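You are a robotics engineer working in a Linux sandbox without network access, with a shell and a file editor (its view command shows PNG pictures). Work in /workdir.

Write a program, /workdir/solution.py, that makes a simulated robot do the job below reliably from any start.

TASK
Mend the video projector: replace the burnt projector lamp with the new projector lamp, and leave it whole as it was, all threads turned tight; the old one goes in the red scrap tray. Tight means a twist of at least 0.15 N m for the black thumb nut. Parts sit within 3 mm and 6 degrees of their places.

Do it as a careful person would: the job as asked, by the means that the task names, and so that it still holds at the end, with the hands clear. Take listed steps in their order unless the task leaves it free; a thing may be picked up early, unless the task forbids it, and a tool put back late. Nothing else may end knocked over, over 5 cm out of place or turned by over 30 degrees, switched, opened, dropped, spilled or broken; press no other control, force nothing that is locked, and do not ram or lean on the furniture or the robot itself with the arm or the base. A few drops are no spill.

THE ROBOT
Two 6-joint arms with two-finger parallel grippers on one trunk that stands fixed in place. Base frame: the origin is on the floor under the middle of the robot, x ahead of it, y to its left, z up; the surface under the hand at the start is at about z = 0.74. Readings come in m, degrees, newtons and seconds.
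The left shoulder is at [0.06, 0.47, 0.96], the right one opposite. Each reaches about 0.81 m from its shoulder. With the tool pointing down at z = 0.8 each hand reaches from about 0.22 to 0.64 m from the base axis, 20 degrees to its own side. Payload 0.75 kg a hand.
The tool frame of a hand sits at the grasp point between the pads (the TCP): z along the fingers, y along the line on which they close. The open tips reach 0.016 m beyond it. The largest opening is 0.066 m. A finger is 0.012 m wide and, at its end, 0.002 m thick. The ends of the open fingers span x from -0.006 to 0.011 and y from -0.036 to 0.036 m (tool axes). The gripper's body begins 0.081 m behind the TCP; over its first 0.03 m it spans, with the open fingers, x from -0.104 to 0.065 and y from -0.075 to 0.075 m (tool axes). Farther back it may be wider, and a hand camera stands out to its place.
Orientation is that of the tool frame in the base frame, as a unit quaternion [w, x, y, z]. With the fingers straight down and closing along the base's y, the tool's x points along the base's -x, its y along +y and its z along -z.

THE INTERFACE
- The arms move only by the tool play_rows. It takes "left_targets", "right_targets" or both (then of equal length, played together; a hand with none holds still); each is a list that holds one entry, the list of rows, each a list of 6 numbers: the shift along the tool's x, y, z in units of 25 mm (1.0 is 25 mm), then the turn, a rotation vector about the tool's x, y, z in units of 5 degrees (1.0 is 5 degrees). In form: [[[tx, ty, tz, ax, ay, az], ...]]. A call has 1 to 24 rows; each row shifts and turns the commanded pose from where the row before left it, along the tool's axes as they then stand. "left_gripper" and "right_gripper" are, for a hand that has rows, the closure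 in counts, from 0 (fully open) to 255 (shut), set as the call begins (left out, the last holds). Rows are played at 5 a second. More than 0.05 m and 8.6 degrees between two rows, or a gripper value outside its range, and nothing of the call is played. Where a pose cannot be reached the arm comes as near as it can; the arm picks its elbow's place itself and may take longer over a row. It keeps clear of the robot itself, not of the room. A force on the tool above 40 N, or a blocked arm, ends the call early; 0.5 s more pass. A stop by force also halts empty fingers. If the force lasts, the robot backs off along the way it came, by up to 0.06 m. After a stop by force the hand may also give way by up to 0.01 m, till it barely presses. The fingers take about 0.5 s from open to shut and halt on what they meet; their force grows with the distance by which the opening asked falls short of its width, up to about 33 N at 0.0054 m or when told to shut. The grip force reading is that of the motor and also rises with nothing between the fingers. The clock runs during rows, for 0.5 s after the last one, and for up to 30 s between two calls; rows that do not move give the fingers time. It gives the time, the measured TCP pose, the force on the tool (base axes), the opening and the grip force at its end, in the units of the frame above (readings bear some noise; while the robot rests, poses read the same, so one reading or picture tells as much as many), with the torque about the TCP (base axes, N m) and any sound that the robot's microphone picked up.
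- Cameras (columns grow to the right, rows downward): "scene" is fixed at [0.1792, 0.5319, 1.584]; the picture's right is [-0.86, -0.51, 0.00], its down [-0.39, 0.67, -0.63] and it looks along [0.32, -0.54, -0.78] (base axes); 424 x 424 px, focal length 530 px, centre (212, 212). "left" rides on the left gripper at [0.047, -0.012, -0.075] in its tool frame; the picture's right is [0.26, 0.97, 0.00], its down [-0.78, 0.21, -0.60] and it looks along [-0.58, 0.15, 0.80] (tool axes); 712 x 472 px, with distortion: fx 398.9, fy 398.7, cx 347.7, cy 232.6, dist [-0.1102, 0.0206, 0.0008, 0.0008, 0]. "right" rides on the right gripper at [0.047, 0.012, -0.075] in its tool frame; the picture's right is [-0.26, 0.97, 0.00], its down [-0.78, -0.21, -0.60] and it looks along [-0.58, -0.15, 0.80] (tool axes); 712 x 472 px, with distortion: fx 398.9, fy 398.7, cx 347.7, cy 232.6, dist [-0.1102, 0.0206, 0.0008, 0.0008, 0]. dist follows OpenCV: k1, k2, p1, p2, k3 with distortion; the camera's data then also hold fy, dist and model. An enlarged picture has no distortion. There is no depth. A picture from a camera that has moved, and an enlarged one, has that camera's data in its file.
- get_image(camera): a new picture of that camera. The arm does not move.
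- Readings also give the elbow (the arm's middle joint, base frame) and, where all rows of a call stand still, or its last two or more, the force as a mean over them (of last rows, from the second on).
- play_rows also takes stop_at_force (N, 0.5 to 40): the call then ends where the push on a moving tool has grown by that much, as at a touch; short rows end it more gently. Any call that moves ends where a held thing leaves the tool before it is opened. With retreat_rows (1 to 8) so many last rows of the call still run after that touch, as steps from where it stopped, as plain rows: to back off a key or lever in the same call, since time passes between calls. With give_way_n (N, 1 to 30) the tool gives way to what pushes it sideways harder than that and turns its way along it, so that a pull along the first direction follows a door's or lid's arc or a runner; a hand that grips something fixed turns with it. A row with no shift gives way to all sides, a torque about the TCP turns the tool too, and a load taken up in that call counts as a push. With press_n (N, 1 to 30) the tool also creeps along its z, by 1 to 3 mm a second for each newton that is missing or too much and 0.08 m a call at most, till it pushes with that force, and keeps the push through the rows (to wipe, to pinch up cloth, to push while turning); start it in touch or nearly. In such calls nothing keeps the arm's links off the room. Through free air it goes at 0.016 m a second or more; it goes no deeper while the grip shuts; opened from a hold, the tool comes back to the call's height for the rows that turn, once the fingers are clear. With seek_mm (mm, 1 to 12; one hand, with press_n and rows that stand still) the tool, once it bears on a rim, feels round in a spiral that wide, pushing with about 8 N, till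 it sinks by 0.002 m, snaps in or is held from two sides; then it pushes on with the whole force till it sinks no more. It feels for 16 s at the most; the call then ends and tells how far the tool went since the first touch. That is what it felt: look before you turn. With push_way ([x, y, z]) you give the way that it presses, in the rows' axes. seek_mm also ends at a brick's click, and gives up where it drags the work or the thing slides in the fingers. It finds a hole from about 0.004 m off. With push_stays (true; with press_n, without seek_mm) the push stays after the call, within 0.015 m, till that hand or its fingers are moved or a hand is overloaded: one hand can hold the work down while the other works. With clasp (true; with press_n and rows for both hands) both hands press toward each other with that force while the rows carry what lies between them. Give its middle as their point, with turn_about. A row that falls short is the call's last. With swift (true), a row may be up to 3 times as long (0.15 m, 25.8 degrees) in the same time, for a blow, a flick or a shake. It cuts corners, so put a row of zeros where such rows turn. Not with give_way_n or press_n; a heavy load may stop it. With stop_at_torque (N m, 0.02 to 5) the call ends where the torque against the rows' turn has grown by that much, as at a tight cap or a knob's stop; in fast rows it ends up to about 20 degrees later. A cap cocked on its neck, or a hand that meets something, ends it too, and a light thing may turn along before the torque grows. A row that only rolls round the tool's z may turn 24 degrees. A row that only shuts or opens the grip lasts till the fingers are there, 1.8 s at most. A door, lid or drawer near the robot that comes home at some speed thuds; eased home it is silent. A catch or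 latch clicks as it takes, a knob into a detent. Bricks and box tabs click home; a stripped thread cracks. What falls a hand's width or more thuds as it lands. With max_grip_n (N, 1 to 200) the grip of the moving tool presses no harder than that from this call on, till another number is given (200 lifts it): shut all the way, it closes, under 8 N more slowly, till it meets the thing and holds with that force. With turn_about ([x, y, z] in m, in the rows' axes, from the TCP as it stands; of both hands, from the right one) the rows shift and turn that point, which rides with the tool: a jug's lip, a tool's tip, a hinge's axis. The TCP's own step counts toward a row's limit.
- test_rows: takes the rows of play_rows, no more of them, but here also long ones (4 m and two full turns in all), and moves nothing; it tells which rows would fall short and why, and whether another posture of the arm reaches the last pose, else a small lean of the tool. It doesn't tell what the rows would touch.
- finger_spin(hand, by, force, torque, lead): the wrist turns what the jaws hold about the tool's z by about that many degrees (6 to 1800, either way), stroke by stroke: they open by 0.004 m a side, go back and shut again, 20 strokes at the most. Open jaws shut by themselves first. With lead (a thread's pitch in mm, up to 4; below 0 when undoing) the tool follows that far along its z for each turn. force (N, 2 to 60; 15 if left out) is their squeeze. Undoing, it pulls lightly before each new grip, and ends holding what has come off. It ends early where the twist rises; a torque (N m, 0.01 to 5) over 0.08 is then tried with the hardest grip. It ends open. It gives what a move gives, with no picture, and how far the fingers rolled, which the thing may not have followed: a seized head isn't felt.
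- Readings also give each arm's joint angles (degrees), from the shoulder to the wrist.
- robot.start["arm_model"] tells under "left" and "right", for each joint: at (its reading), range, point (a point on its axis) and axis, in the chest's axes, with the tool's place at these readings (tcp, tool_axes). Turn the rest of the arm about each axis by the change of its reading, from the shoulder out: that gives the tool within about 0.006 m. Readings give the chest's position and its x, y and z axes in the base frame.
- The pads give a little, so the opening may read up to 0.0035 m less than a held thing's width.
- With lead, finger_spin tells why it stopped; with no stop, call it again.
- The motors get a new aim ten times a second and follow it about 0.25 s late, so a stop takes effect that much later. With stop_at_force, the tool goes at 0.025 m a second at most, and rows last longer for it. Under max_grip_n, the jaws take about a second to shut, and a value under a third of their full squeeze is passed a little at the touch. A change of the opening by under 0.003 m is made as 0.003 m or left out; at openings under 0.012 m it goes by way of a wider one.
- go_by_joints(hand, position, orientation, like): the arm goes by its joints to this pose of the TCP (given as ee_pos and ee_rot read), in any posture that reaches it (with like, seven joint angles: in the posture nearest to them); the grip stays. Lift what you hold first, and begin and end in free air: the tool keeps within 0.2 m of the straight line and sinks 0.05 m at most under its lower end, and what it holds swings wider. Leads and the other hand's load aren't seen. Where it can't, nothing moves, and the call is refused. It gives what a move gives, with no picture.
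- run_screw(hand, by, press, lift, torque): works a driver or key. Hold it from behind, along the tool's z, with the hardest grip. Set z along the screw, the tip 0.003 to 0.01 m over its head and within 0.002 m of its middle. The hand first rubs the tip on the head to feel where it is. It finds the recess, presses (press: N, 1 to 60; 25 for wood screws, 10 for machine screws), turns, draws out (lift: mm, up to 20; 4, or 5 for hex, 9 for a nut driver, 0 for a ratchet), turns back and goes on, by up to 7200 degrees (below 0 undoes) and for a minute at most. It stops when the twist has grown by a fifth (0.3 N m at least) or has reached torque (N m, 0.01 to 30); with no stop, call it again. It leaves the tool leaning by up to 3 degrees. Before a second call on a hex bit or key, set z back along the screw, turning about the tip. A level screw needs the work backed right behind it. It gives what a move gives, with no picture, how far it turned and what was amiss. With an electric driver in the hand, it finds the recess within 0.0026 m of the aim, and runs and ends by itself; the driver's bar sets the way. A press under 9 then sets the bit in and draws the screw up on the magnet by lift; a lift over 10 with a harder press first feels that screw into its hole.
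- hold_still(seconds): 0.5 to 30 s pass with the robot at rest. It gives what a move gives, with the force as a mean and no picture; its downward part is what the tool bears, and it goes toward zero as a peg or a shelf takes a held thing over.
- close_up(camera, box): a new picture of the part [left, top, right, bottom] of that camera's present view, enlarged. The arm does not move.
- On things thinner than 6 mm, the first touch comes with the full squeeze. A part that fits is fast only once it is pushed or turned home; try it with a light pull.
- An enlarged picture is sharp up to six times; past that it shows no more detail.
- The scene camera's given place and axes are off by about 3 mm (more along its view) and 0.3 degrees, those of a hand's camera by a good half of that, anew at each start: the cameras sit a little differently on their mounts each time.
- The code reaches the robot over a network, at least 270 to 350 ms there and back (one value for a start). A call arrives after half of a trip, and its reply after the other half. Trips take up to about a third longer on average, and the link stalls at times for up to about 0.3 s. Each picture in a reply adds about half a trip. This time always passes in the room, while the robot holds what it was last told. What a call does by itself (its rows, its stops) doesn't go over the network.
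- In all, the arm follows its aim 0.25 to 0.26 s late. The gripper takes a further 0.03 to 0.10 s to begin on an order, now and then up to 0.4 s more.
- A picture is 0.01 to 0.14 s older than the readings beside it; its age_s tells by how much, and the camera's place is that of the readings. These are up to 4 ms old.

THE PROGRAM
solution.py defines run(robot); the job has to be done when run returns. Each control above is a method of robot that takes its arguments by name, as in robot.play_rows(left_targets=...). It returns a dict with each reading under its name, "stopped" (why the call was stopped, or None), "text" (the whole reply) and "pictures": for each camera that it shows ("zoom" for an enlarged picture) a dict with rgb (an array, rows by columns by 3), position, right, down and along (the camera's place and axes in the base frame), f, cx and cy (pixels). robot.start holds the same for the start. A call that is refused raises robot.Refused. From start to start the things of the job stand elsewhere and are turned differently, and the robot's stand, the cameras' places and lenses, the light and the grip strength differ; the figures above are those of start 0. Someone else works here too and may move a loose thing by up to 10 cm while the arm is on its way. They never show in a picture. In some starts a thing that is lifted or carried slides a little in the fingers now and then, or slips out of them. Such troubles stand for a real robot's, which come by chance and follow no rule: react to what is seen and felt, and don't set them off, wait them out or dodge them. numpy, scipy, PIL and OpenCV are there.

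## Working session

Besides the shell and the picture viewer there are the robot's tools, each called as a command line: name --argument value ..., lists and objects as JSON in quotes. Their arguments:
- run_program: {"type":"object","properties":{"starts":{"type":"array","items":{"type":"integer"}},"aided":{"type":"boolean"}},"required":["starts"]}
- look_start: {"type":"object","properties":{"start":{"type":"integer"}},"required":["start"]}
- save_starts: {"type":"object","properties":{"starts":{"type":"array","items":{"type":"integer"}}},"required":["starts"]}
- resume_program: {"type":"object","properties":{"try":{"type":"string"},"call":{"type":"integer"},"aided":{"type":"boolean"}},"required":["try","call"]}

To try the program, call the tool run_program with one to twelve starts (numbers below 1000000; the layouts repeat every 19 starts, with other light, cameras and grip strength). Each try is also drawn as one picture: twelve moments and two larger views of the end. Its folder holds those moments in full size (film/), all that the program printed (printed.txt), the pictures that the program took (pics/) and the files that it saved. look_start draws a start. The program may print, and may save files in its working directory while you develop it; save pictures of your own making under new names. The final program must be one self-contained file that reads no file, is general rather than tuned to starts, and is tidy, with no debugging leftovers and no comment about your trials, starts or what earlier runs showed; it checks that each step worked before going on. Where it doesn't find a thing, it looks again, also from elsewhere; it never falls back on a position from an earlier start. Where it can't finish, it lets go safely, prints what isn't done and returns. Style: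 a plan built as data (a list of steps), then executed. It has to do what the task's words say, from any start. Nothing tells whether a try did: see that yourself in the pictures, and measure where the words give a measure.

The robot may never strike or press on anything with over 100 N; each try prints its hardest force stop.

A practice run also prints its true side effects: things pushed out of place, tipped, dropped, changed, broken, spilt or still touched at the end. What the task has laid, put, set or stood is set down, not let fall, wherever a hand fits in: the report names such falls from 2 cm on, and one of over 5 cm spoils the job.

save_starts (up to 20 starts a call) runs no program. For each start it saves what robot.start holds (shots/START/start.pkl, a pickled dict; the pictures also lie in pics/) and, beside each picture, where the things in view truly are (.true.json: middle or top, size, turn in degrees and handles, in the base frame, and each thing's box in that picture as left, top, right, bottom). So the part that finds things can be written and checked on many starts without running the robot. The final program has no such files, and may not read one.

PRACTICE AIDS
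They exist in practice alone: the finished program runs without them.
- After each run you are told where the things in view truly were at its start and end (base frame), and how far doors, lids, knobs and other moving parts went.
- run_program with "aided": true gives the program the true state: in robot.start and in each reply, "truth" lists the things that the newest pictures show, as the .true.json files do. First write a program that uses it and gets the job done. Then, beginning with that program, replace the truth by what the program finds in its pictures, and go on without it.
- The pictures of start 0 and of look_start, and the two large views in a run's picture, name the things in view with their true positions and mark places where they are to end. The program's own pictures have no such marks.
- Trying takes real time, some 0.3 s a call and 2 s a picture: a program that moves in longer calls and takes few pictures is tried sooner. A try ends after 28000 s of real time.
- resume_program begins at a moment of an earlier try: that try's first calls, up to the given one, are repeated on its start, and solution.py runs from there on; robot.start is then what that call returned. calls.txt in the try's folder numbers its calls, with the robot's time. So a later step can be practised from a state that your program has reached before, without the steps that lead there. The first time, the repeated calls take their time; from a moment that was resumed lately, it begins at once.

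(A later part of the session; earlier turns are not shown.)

```bash
cd /workdir && cat src/a_math.py src/b_shapes.py src/c_vision.py src/e_things.py
```

```text
"""Replace the lamp of a video projector.

Things are found by matching their edges in the pictures. Each sighting also corrects the reading of the hand that
took the picture. PLAN, at the end, lists the steps; each checks its result and is tried again after a mishap.
"""
from itertools import product

import cv2
import numpy as np
from scipy.spatial import ConvexHull
from scipy.spatial.transform import Rotation

MM = 0.001
DOWN = np.diag([-1.0, 1.0, -1.0, 1.0])


class Trouble(Exception):
    """A step did not work out."""


# ---------------------------------------------------------------- poses

def pose(position=(0, 0, 0), rotation=np.eye(3)):
    T = np.eye(4)
    T[:3, :3], T[:3, 3] = rotation, position
    return T


def twist(vector):
    """Pose from a shift and a rotation vector."""
    vector = np.asarray(vector, float)
    return pose(vector[:3], cv2.Rodrigues(vector[3:])[0])


def untwist(T):
    return np.r_[T[:3, 3], Rotation.from_matrix(T[:3, :3]).as_rotvec()]


def turn(axis, degrees):
    return twist(np.r_[0, 0, 0, np.eye(3)["xyz".index(axis)] * np.radians(degrees)])


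def up(height):
    return pose((0, 0, height))


def inverse(T):
    return pose(-T[:3, :3].T @ T[:3, 3], T[:3, :3].T)


def apply(T, points):
    return np.asarray(points) @ T[:3, :3].T + T[:3, 3]


def unit(v):
    return v / (np.linalg.norm(v, axis=-1, keepdims=True) + 1e-12)


def yaw_of(T):
    """Heading in degrees, taken from the y axis."""
    return np.degrees(np.arctan2(-T[0, 1], T[1, 1]))


def tilt_of(T):
    return np.degrees(np.arccos(np.clip(abs(T[2, 2]), 0, 1)))


def nearest_rotation(columns):
    u, _, vt = np.linalg.svd(np.array(columns, float).T)
    return u @ vt


def gap(A, B):
    """Shift and rotation vector, in base axes, that lead from pose A to pose B."""
    return np.r_[B[:3, 3] - A[:3, 3], Rotation.from_matrix(B[:3, :3] @ A[:3, :3].T).as_rotvec()]


def nudged(T, vector):
    """T shifted and turned about its own origin, in base axes."""
    return pose(T[:3, 3] + vector[:3], twist(vector)[:3, :3] @ T[:3, :3])



# ---------------------------------------------------------------- shapes (in mm, origin under the middle)

DARK, LIGHT, RED, YELLOW, EITHER = range(5)
CUES = np.float32([[-1, -1, -1], [1, 1, 1], [2, -1, -1], [1, 1, -2], [1, 1, 1]]) / 3
Z = np.array([0.0, 0.0, 1.0])


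def oblong(x0, x1, y0, y1):
    return [(x0, y0), (x1, y0), (x1, y1), (x0, y1)]


def circle(radius, x=0, y=0, sides=16):
    return [(x + radius * np.cos(a), y + radius * np.sin(a)) for a in np.arange(sides) * 2 * np.pi / sides]


def edge(a, b, inward, cue, face=Z, other=-Z, spacing=3, least=1, radius=0):
    """Samples of an edge, or of the axis of a rounded one; it shows where just one of its faces is turned to the camera."""
    count = max(least, round(np.linalg.norm(b - a) / spacing))
    return [np.r_[(a + (b - a) * (i + 0.5) / count) * MM, unit(b - a), inward, face, other, cue, radius * MM]
            for i in range(count)]


def walls(corners, z):
    """Ends and outward normal of each side of a counterclockwise polygon."""
    points = np.array([(x, y, z) for x, y in corners], float)
    return [(a, b, unit(np.cross(b - a, Z))) for a, b in zip(points, np.roll(points, -1, 0))]


def patch(corners, z, cue, spacing=3, least=1):
    """Outline of a level patch that stands out from its surroundings by the cue."""
    return [sample for a, b, out in walls(corners, z) for sample in edge(a, b, -out, cue, Z, -Z, spacing, least)]


def prism(corners, bottom, top, cue, radius=0, spacing=3):
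    """Silhouette of an upright prism; that of an oblong may have its edges rounded by a radius."""
    corners = corners - radius * np.sign(corners - np.mean(corners, 0))
    sides, rise, samples = walls(corners, bottom + radius), Z * (top - bottom - 2 * radius), []
    for (a, b, out), (_, _, before) in zip(sides, sides[-1:] + sides):
        for start, end, other in ((a, b, -Z), (a + rise, b + rise, Z), (a, a + rise, before)):
            samples += edge(start, end, -out - other, cue, out, other, spacing, 1, radius)
    return samples


def hull(points):
    return ConvexHull(np.array(points) * MM).equations


def block(corners, bottom, top):
    """A solid that hides edges, slightly shrunk so that it spares its own."""
    return hull([(x, y, z) for x, y in corners for z in (bottom, top)]) + [0, 0, 0, 0.3 * MM]


def fingers(opening):
    """The fingers and their bases as solids."""
    finger = [(8, 0, 17), (8, 3.5, 17), (-3, 0, 20), (-3, 3.5, 20), (15, 0, -20), (16, 19, -20),
              (22, 0, -45), (22, 32, -45), (-23, 0, -42), (-23, 32, -42)]
    base = [(x, y, z) for x, z in circle(20, 3, -45, 12) + [(-30, -75), (25, -75)] for y in (8, 55)]
    return [hull([(x, side * (y + opening / MM / 2 - 1), z) for x, y, z in part])
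            for part in (finger, base) for side in (-1, 1)]


def underside(opening):
    """Points of the hand that touch first on its way down: fingers, their bases, the camera with its view, and body."""
    half = opening / MM / 2
    layers = [(17, -6, 11, half + 4), (0, -12, 14, half + 12), (-25, -23, 24, half + 42),
              (-45, 24, 44, 10), (-62, 30, 80, 35), (-81, -104, 65, 75)]
    return np.array([(x, y, z) for z, x0, x1, y1 in layers for x in np.linspace(x0, x1, int((x1 - x0) / 10) + 2)
                     for y in np.linspace(-y1, y1, int(y1 / 5) + 2)]) * MM


class Shape:
    """Edges to look for (outlines, and marks that look the same against any background), solids that hide edges,
    the turn in degrees after which it looks the same, and points on a plain face of it that is red or else grey."""

    def __init__(self, outlines, marks=(), solids=(), period=360, face=(), red=False):
        self.edges, self.solids, self.period = np.vstack([*outlines, *marks]), solids, period
        self.middle, self.face, self.red = self.edges[:, :3].mean(0), np.reshape(face, (-1, 3)) * MM, red
        self.marks = Shape(marks, (), solids, period) if marks else self


def jaws(opening, camera_side):
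    """The fingers' silhouettes as their camera sees them; it sits nearer to one of them."""
    near = [(14.83, 16.59, -16.54), (8.21, 0.48, 18.22), (-1.35, -0.07, 16.13), (-25.85, 6.72, -49.88)]
    far = [(16.09, 18.66, -22.28), (8.49, 0.03, 16.99), (-1.5, -0.29, 16.28), (-22.22, 5.65, -40.28)]
    outlines = []
    for side, corners in ((camera_side, near), (-camera_side, far)):
        corners = (np.array(corners) + (0, opening / MM / 2, 0)) * (1, side, 1)
        outlines += [edge(a, b, unit(corners.mean(0) - (a + b) / 2), DARK, spacing=2) for a, b in zip(corners, corners[1:])]
    return Shape(outlines)


STUD, STUD_TOP = 56, 33
STUDS = [circle(3, 0, y) for y in (-STUD, STUD)]
BUTTONS = [circle(6.2, 48.2 + x, 140.2 + y) for x, y in ((0, 0), (18, 0), (-18, 0), (0, 19), (0, -19))]
SLOTS = [oblong(-30, 30, y - 1.5, y + 1.5) for y in (-36, -29, -22, -15, 15, 22, 29, 36)]
LID, STRIP, STRIP_GRIP = oblong(-47.8, 47.8, -71.9, 71.9), oblong(-7.9, 7.9, -63.8, 63.8), oblong(-6.75, 6.75, -19.7, 19.7)
ARROW_HEAD = [(24.9, 7.4), (30.1, 7.4), (22.1, 21.2), (14.1, 7.4), (19.2, 7.4)]
LAMP_BODY = oblong(-35.1, 35.1, -29.1, 29.1)
LAMP_SOLIDS = [block(oblong(-34, 34, -28, 28), 1, 51), block(oblong(-28.5, -17, -15.5, 15.5), 52, 67)]

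PROJECTOR = Shape(
    [prism(oblong(-95.2, 95.2, -85.4, 195.3), -74, 0, LIGHT, 3.7, 6), *(prism(stud, 0, 31.7, EITHER) for stud in STUDS)],
    [patch(oblong(-39.8, 39.6, -33.55, 33.55), -0.9, DARK, 2), patch([(-31, 36.9), (-13, 36.9), (-22, 51.3)], 0, RED, 2),
     patch(oblong(-86.8, -56.9, -64.9, 64.9), 0, YELLOW), *(patch(button, 0, DARK) for button in BUTTONS)],
    [block(oblong(-92, 92, -82, 192), -70, -5)])
COVER = Shape(
    [patch(LID, 20.8, EITHER)],
    [*(patch(slot, 21, DARK, 6, 3) for slot in SLOTS), *(patch(circle(3.95, 0, y), 20.7, EITHER) for y in (-STUD, STUD))],
    [block(LID, 0, 20.8), block(oblong(-28, 28, -6, 6), 21, 36)], 180)
BAR = Shape(
    [prism(STRIP, 0, 8.6, YELLOW), patch(STRIP_GRIP, 17, EITHER), *(patch(circle(3.7, 0, y), 8.6, EITHER) for y in (-STUD, STUD))],
    [], [block(STRIP, 0, 8.6), block(STRIP_GRIP, 8.6, 17)], 180)
NUT = Shape([prism(circle(12.75, sides=72), 5.7, 13.6, DARK)], [], [block(circle(12), 6, 13)], 0,
            [(x, y, 13) for x, y in circle(8)])
NEW_LAMP = Shape(
    [prism(LAMP_BODY, 0, 52.2, DARK, 1.5)],
    [patch(oblong(12, 32.2, -23.1, 23.1), 52.5, LIGHT, 2), patch([(19.2, -4.6), (24.9, -4.6)] + ARROW_HEAD, 52.5, RED, 2)],
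    LAMP_SOLIDS)
OLD_LAMP = Shape(
    [prism(LAMP_BODY, 0, 52.2, EITHER, 1.5)],
    [patch(circle(9, 22.5, -12.9), 52.5, DARK), patch([(19.2, 2.1), (24.9, 2.1)] + ARROW_HEAD, 52.5, RED, 2)],
    LAMP_SOLIDS)
TRAY = Shape([patch(oblong(-61.2, 61.2, -61.2, 61.2), 28, RED, 4)], [], [], 90,
             [(x, y, 25) for x, y in circle(55, sides=32)], red=True)


# ---------------------------------------------------------------- pictures

BORDER = 64


def sample(image, pixels):
    pixels = pixels.astype(np.float32)
    return cv2.remap(image, pixels[..., 0], pixels[..., 1], cv2.INTER_LINEAR, borderMode=cv2.BORDER_REPLICATE)


def hides(planes, eye, points):
    """Which points a convex solid hides from the eye."""
    rate = (points - eye) @ planes[:, :3].T + 1e-12
    reach = -(planes[:, :3] @ eye + planes[:, 3]) / rate
    enters, leaves = np.where(rate < 0, reach, -np.inf).max(1), np.where(rate > 0, reach, np.inf).min(1)
    return (enters < leaves) & (enters < 1) & (leaves > 0)


def camera_of(picture):
    return pose(picture["position"], nearest_rotation([picture["right"], picture["down"], picture["along"]]))


def merit(fit):
    _, share, count = fit
    return share * count ** 0.3


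class View:
    """A picture with its camera. Solids, given with their poses, hide what is looked for."""

    def __init__(self, picture, camera):
        self.image = cv2.GaussianBlur(picture["rgb"].astype(np.float32), (0, 0), 0.8) + 14
        self.size = np.array(self.image.shape[1::-1])
        self.focal = np.array([picture["f"], picture.get("fy", picture["f"])])
        self.centre = np.array([picture["cx"], picture["cy"]])
        self.dist = np.array(picture.get("dist", np.zeros(5)), float)
        self.pose, self.eye = camera, camera[:3, 3]
        self.solids, self.maps = [], {}

    def pixels(self, points):
        local = (points - self.eye) @ self.pose[:3, :3]
        x, y = np.clip(local[..., :2] / np.maximum(local[..., 2:], 1e-3), -2, 2).T
        k1, k2, p1, p2, _ = self.dist
        r = x * x + y * y
        k = 1 + k1 * r + k2 * r * r
        bent = [x * k + 2 * p1 * x * y + p2 * (r + 2 * x * x), y * k + p1 * (r + 2 * y * y) + 2 * p2 * x * y]
        return np.array(bent).T * self.focal + self.centre

    def ray(self, pixel):
        flat = cv2.undistortPoints(((pixel - self.centre) / self.focal).reshape(1, 1, 2), np.eye(3), self.dist)
        return self.pose[:3, :3] @ np.append(flat, 1)

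    def shows(self, points, solids, margin=-4):
        pixels = self.pixels(points)
        shown = ((pixels > -margin) & (pixels < self.size + margin)).all(1)
        for place, solid in solids:
            back = inverse(place)
            shown &= ~hides(solid, apply(back, self.eye), apply(back, points))
        return shown

    def has_colour(self, shape, T):
        """Whether the plain face of a shape at T, if it has one, shows in its colour."""
        if not len(shape.face):
            return True
        points = apply(T, shape.face)
        pixels = self.pixels(points)[self.shows(points, self.solids)]
        if len(pixels) < 3:
            return False
        colours = np.log(sample(self.image, pixels[None])[0])
        return np.median(colours @ CUES[RED]) > 0.3 if shape.red else np.ptp(np.median(colours, axis=0)) < 0.35

    def edges(self, shape, T, margin=-4):
        """The samples of a shape at T that should show: points, pixels, inward normals and cues."""
        E = shape.edges.copy()
        sight = apply(inverse(T), self.eye) - E[:, :3]
        across = unit(np.cross(E[:, 3:6], sight))
        E[:, :3] -= across * np.sign((across * E[:, 6:9]).sum(1, keepdims=True)) * E[:, 16:]
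        E = E[(sight * E[:, 9:12]).sum(1) * (sight * E[:, 12:15]).sum(1) < 0]
        E = E[self.shows(apply(T, E[:, :3]), [(T, own) for own in shape.solids] + self.solids * (margin < 0), margin)]
        points = apply(T, E[:, :3])
        pixels = self.pixels(points)
        along, inward = (self.pixels(points + 1e-4 * E[:, i:i + 3] @ T[:3, :3].T) - pixels for i in (3, 6))
        normals = unit(along[:, ::-1] * [-1, 1])
        normals *= np.where((normals * inward).sum(1) < 0, -1, 1)[:, None]
        return E[:, :3], pixels, normals, E[:, 15].astype(int)

    def evidence(self, cue, sector, stride):
        """How much each pixel looks like an edge of one cue and direction, from 0 to 255, within a blank border."""
        if cue not in self.maps:
            level = cv2.GaussianBlur(np.log(self.image) @ CUES[cue], (0, 0), 0.5 * stride)
            self.maps[cue] = [cv2.Sobel(level, cv2.CV_32F, dx, 1 - dx)[::stride, ::stride] / 8 for dx in (1, 0)]
        if (cue, sector) not in self.maps:
            gx, gy = self.maps[cue]
            strength = np.hypot(gx, gy) + 1e-6
            match = (gx * np.cos(sector * np.pi / 12) + gy * np.sin(sector * np.pi / 12)) / strength
            match = np.abs(match) if cue == EITHER else np.maximum(match, 0)
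            match = cv2.GaussianBlur(match ** 6 * strength ** 2 / (strength ** 2 + 0.025 ** 2), (0, 0), 0.8)
            self.maps[cue, sector] = np.pad(np.round(255 * match).astype(np.uint8), BORDER)
        return self.maps[cue, sector]

    def slide(self, shape, T, radius):
        """Best place of a shape within some pixels of where T shows it: its score and its pose."""
        stride = 2 if self.size[0] > 500 else 1
        _, pixels, normals, cues = self.edges(shape, T, radius / 2)
        if len(pixels) < 12:
            return 0, T
        pick = slice(None, None, len(pixels) // 130 + 1)
        sectors = np.round(np.arctan2(normals[:, 1], normals[:, 0]) * 12 / np.pi).astype(int) % 24
        r = int(radius / stride)
        total = np.zeros((2 * r + 1, 2 * r + 1), np.uint16)
        for (u, v), cue, sector in zip(np.round(pixels[pick] / stride).astype(int) + BORDER, cues[pick], sectors[pick]):
            total += self.evidence(cue, sector, stride)[v - r:v + r + 1, u - r:u + r + 1]
        shift = (np.array(np.unravel_index(total.argmax(), total.shape))[::-1] - r) * stride
        depth = (apply(T, shape.middle) - self.eye) @ self.pose[:3, 2]
        moved = (self.ray(pixels.mean(0) + shift) - self.ray(pixels.mean(0))) * depth
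        return total.max() / len(pixels[pick]) * np.sqrt(len(pixels)), pose(moved) @ T

    def measure(self, pixels, normals, cues, reach):
        """How far along each normal the nearest edge lies, within a reach in pixels, and whether there is one."""
        steps = np.arange(-reach - 1, reach + 1.1, 0.5)
        profile = sample(self.image, pixels[:, None] + steps[:, None] * normals[:, None])
        slope = ((profile[:, 2:] - profile[:, :-2]) / profile.mean(1)[:, None] * CUES[cues][:, None]).sum(2)
        slope = np.where(cues[:, None] == EITHER, np.abs(slope), slope)
        crests = slope[:, 1:-1] * (slope[:, 1:-1] >= np.maximum(slope[:, :-2], slope[:, 2:]))
        peak = (crests / (1 + (steps[2:-2] / reach) ** 2)).argmax(1) + 1
        before, best, after = (slope[np.arange(len(peak)), peak + i] for i in (-1, 0, 1))
        bend = np.minimum(before - 2 * best + after, -1e-9)
        offset = steps[peak + 1] + np.clip(0.25 * (before - after) / bend, -0.5, 0.5)
        return offset, (best > 0.03) & (best >= before) & (best >= after)

    def fit(self, shape, T, expected, pivot, spread):
        """Pull the edges of a shape at T onto those in the picture.

        The pose may differ from the expected one by a spread (mm, degrees) about the axes of a pivot, or else its own.
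        Gives the pose, and the share and the number of samples that lie on an edge.
        """
        pivot = expected @ pose(shape.middle) if pivot is None else pivot
        stiffness = np.diag(1 / np.r_[np.array(spread[:3]) * MM, np.radians(spread[3:])] ** 2)
        back = inverse(pivot) @ expected
        state = untwist(inverse(pivot) @ T @ inverse(back))
        for reach in (10, 7, 5, 4, 3, 2, 2):
            points, pixels, normals, cues = self.edges(shape, pivot @ twist(state) @ back)
            if len(points) < 12:
                return T, 0, 0
            offset, found = self.measure(pixels, normals, cues, reach)
            J = np.array([((self.pixels(apply(pivot @ twist(state + 1e-5 * axis) @ back, points)) - pixels)
                           * normals).sum(1) / 1e-5 for axis in np.eye(6)]).T
            change = np.zeros(6)
            for _ in range(6):
                weight = 0.5 * found / (1 + ((offset - J @ change) / (0.2 * reach + 0.1)) ** 2)
                change = np.linalg.solve(J.T @ (J * weight[:, None]) + stiffness, J.T @ (weight * offset) - stiffness @ state)
            state = state + change
        T = twist(untwist(pivot @ twist(state) @ back))
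        allowed = np.maximum(1.2, 0.45 * MM * self.focal[0] / np.linalg.norm(apply(T, points) - self.eye, axis=1))
        good = found & (np.abs(offset - J @ change) < allowed) & self.has_colour(shape, T)
        return T, good.mean(), good.sum()

    def find(self, shape, expected, pivot, spread, radius, swing, roam=0, allowed=lambda T: True):
        """Search round the expected pose: by pixels, by degrees of heading and by metres over the table."""
        middle = apply(expected, shape.middle)
        swing = min(swing, shape.period / 2)
        yaws = np.linspace(-swing, swing, 2 * int(np.ceil(swing / (3 if swing < 20 else 6))) + 1)
        tile = np.linalg.norm(middle - self.eye) * 1.2 * radius / self.focal[0]
        offsets = np.arange(-int(roam / tile + 0.5), int(roam / tile + 0.5) + 1) * tile
        heights = (0,) if roam or spread[2] < 3 else (-7 * MM, 0, 7 * MM)
        guesses = [self.slide(shape, pose((x, y, z)) @ expected @ turn("z", yaw), radius)
                   for x in offsets for y in offsets for z in heights for yaw in yaws]
        fits = []
        for _, T in sorted(guesses, key=lambda guess: -guess[0]):
            way = apply(T, shape.middle) - self.eye
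            level = pose(way * (middle[2] - self.eye[2] - way[2]) / way[2]) @ T
            if len(fits) < 4 and allowed(level) and (not roam or self.has_colour(shape, level)):
                start = self.slide(shape, level, 12)[1] if roam else T
                fits.append(self.fit(shape, start, level if roam else expected, pivot, spread))
        return max(fits, key=merit, default=(expected, 0, 0))


# ---------------------------------------------------------------- things

BOARD, CASE_TOP = 0.752, 0.830
CLEAR_HEIGHT = CASE_TOP + 56 * MM
FINGERTIP = 17 * MM
HOVER, LOW = 45 * MM, 16 * MM
PITCH, THREAD = 1 * MM, 6 * MM
TIGHT = 0.15
HARDEST, SLIPPING = 200, 25
MOST_LEAN, SPARE = 21, 10
WIDEST = 66 * MM
BESIDE_BOARD = [(-400, 400, -700, -275, 110), (-400, 400, 380, 800, 90)]


def at_mm(x, y, z=0):
    return pose(np.array([x, y, z]) * MM)


def passing(width):
    """How far the fingers open to pass a thing of some width."""
    return np.clip(width + 13 * MM, 38 * MM, WIDEST)


def closure(opening):
    return 255 * (1 - opening / WIDEST)


def depth(boxes, T, points):
    """How far the deepest of some points lies within boxes that stand at T, in mm; negative where they keep clear."""
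    x, y, z = apply(inverse(T), points).T / MM
    return max(np.min([x - x0, x1 - x, y - y0, y1 - y, top - z], axis=0).max() for x0, x1, y0, y1, top in boxes)


class Thing:
    """A thing of the job. It rides on a base (another thing, a hand or None for the room).

    boxes: the room that it takes (x range, y range, top); grip: the tool's pose on it; handle: the x and y size of
    what the fingers take; seat: its place in the projector; perch: where it rests before it is screwed down;
    entry: the height over the perch from which it is guided; spots: where each hand likes to lay it aside.
    """

    def __init__(self, name, shape, boxes, grip=None, handle=(0, 0), seat=np.eye(4), entry=0, spots=None):
        self.name, self.shape, self.boxes, self.grip, self.seat, self.spots = name, shape, boxes, grip, seat, spots
        self.handle, self.entry, self.round = np.array(handle) * MM, entry * MM, shape.period == 0
        self.perch = up(THREAD * self.round) @ seat
        self.base, self.local, self.astray, self.lost_at, self.width = None, None, False, None, 0.0

    def span(self, grip):
        """The width between the fingers in a grip."""
        return self.handle[np.abs(grip[:2, 1]).argmax()]

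    @property
    def closure(self):
        return closure(passing(self.width))

    def at(self):
        return self.local if self.base is None else self.base.at() @ self.local

    def put(self, base, T):
        self.base, self.local, self.astray = base, T if base is None else inverse(base.at()) @ T, False

    def mislay(self):
        """Take it to have come to rest anyhow, somewhere under its last sure place."""
        self.lost_at = self.lost_at if self.astray else self.at()
        self.base, self.local, self.astray = None, self.lost_at, True

    def sole(self, T):
        x0, x1, y0, y1, _ = self.boxes[0]
        return apply(T, np.array(list(product(np.linspace(x0, x1, 7), np.linspace(y0, y1, 7), [0]))) * MM)

    def top(self):
        return self.at()[2, 3] + self.boxes[0][4] * MM


def make_things():
    lamp = dict(boxes=[(-35, 35, -29, 29, 67)], grip=at_mm(-22.7, 0, 71) @ DOWN @ turn("z", 90), handle=(11.5, 31),
                seat=at_mm(0, 0, -52), entry=52, spots={"right": (-165, 0), "left": (-165, 100)})
    nut = dict(shape=NUT, boxes=[(-13, 13, -13, 13, 14)], grip=at_mm(0, 0, 20) @ DOWN, handle=(25, 25), entry=6,
               spots={"right": (-180, -165), "left": (-180, 165)})
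    things = [
        Thing("projector", PROJECTOR, [(-95, 94, -84, 194, 0), (-111, -90, 110, 180, 0),
                                       *((-6, 6, y - 6, y + 6, STUD_TOP) for y in (-STUD, STUD))]),
        Thing("tray", TRAY, [(-62, 62, -62, 62, 4), (-62, -56, -62, 62, 28), (56, 62, -62, 62, 28),
                             (-62, 62, -62, -56, 28), (-62, 62, 56, 62, 28)]),
        Thing("old lamp", OLD_LAMP, **lamp),
        Thing("new lamp", NEW_LAMP, **lamp),
        Thing("bar", BAR, [(-10, 10, -64, 64, 18)], at_mm(0, 0, 26) @ DOWN, handle=(13.8, 39.6),
              seat=at_mm(0, 0), entry=STUD_TOP, spots={"right": (-165, -30), "left": (-165, 30)}),
        Thing("cover", COVER, [(-48, 48, -72, 72, 21), (-28, 28, -6, 6, 36)], at_mm(0, 0, 40.5) @ DOWN, handle=(56, 12),
              seat=at_mm(0, 0), entry=STUD_TOP - 18, spots={"right": (-90, -180), "left": (-150, 285)}),
        Thing("right nut", seat=at_mm(0, -STUD, 21), **nut),
        Thing("left nut", seat=at_mm(0, STUD, 21), **nut)]
    return {thing.name: thing for thing in things}
```

```bash
cd /workdir && grep -n "approached as far" runs/034_start349/log.txt | head -8 | cut -c1-700; echo; grep -n "PRINT" runs/034_start349/log.txt | cut -c1-200; ls runs/034_start349 | grep -v "^v" | head -40
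```

```text
286:1190.8   !! play_rows None ["right hand out of reach, approached as far as the arm can: row 3 (row 3: the arm would meet the robot's body; short by 0.022 m and 0.0 degrees)"] 
290:1196.1   !! play_rows None ["right hand out of reach, approached as far as the arm can: row 3 (row 3: the arm would meet the robot's body; short by 0.006 m and 0.0 degrees)"] 
292:1201.3   !! play_rows None ["right hand out of reach, approached as far as the arm can: row 9 (row 9: the arm would meet the robot's body; short by 0.003 m and 0.0 degrees)"] 
299:1312.8   !! play_rows None ["right hand out of reach, approached as far as the arm can: row 1 (row 1: the arm would meet the robot's body; short by 0.006 m and 1.0 degrees)"] 
302:1419.5   !! play_rows None ['right hand out of reach, approached as far as the arm can: row 2 (row 2: the arm is stretched; short by 0.03 m and 2.0 degrees)'] 
303:1420.5   !! play_rows None ['right hand out of reach, approached as far as the arm can: row 1 (row 1: the arm is stretched; short by 0.045 m and 5.0 degrees)'] 
304:1421.6   !! play_rows None ['right hand out of reach, approached as far as the arm can: row 1 (row 1: the arm is stretched; short by 0.026 m and 5.0 degrees)'] 

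201: 709.7 PRINT Trouble: the right arm was stopped in row 14 (right hand): the held thing left the tool; the commanded pose is now the measured one.
231: 902.2 PRINT Trouble: the new lamp is not to be seen.
255:1046.3 PRINT Trouble: the new lamp is not to be seen.
275:1139.4 PRINT Trouble: the new lamp is not to be seen.
295:1301.4 PRINT Trouble: the fingers don't get down at the new lamp.
306:1426.7 PRINT Trouble: the fingers don't get down at the new lamp.
307:1438.3 PRINT Not done 8 fit ['new lamp']
calls.txt
ck0.pkl
ck1.pkl
ck2.pkl
ck3.pkl
ck4.pkl
ck5.pkl
ck6.pkl
ck7.pkl
ck8.pkl
film
film.png
log.txt
pics
printed.txt
solution.py
trace.pkl
trace.txt
```

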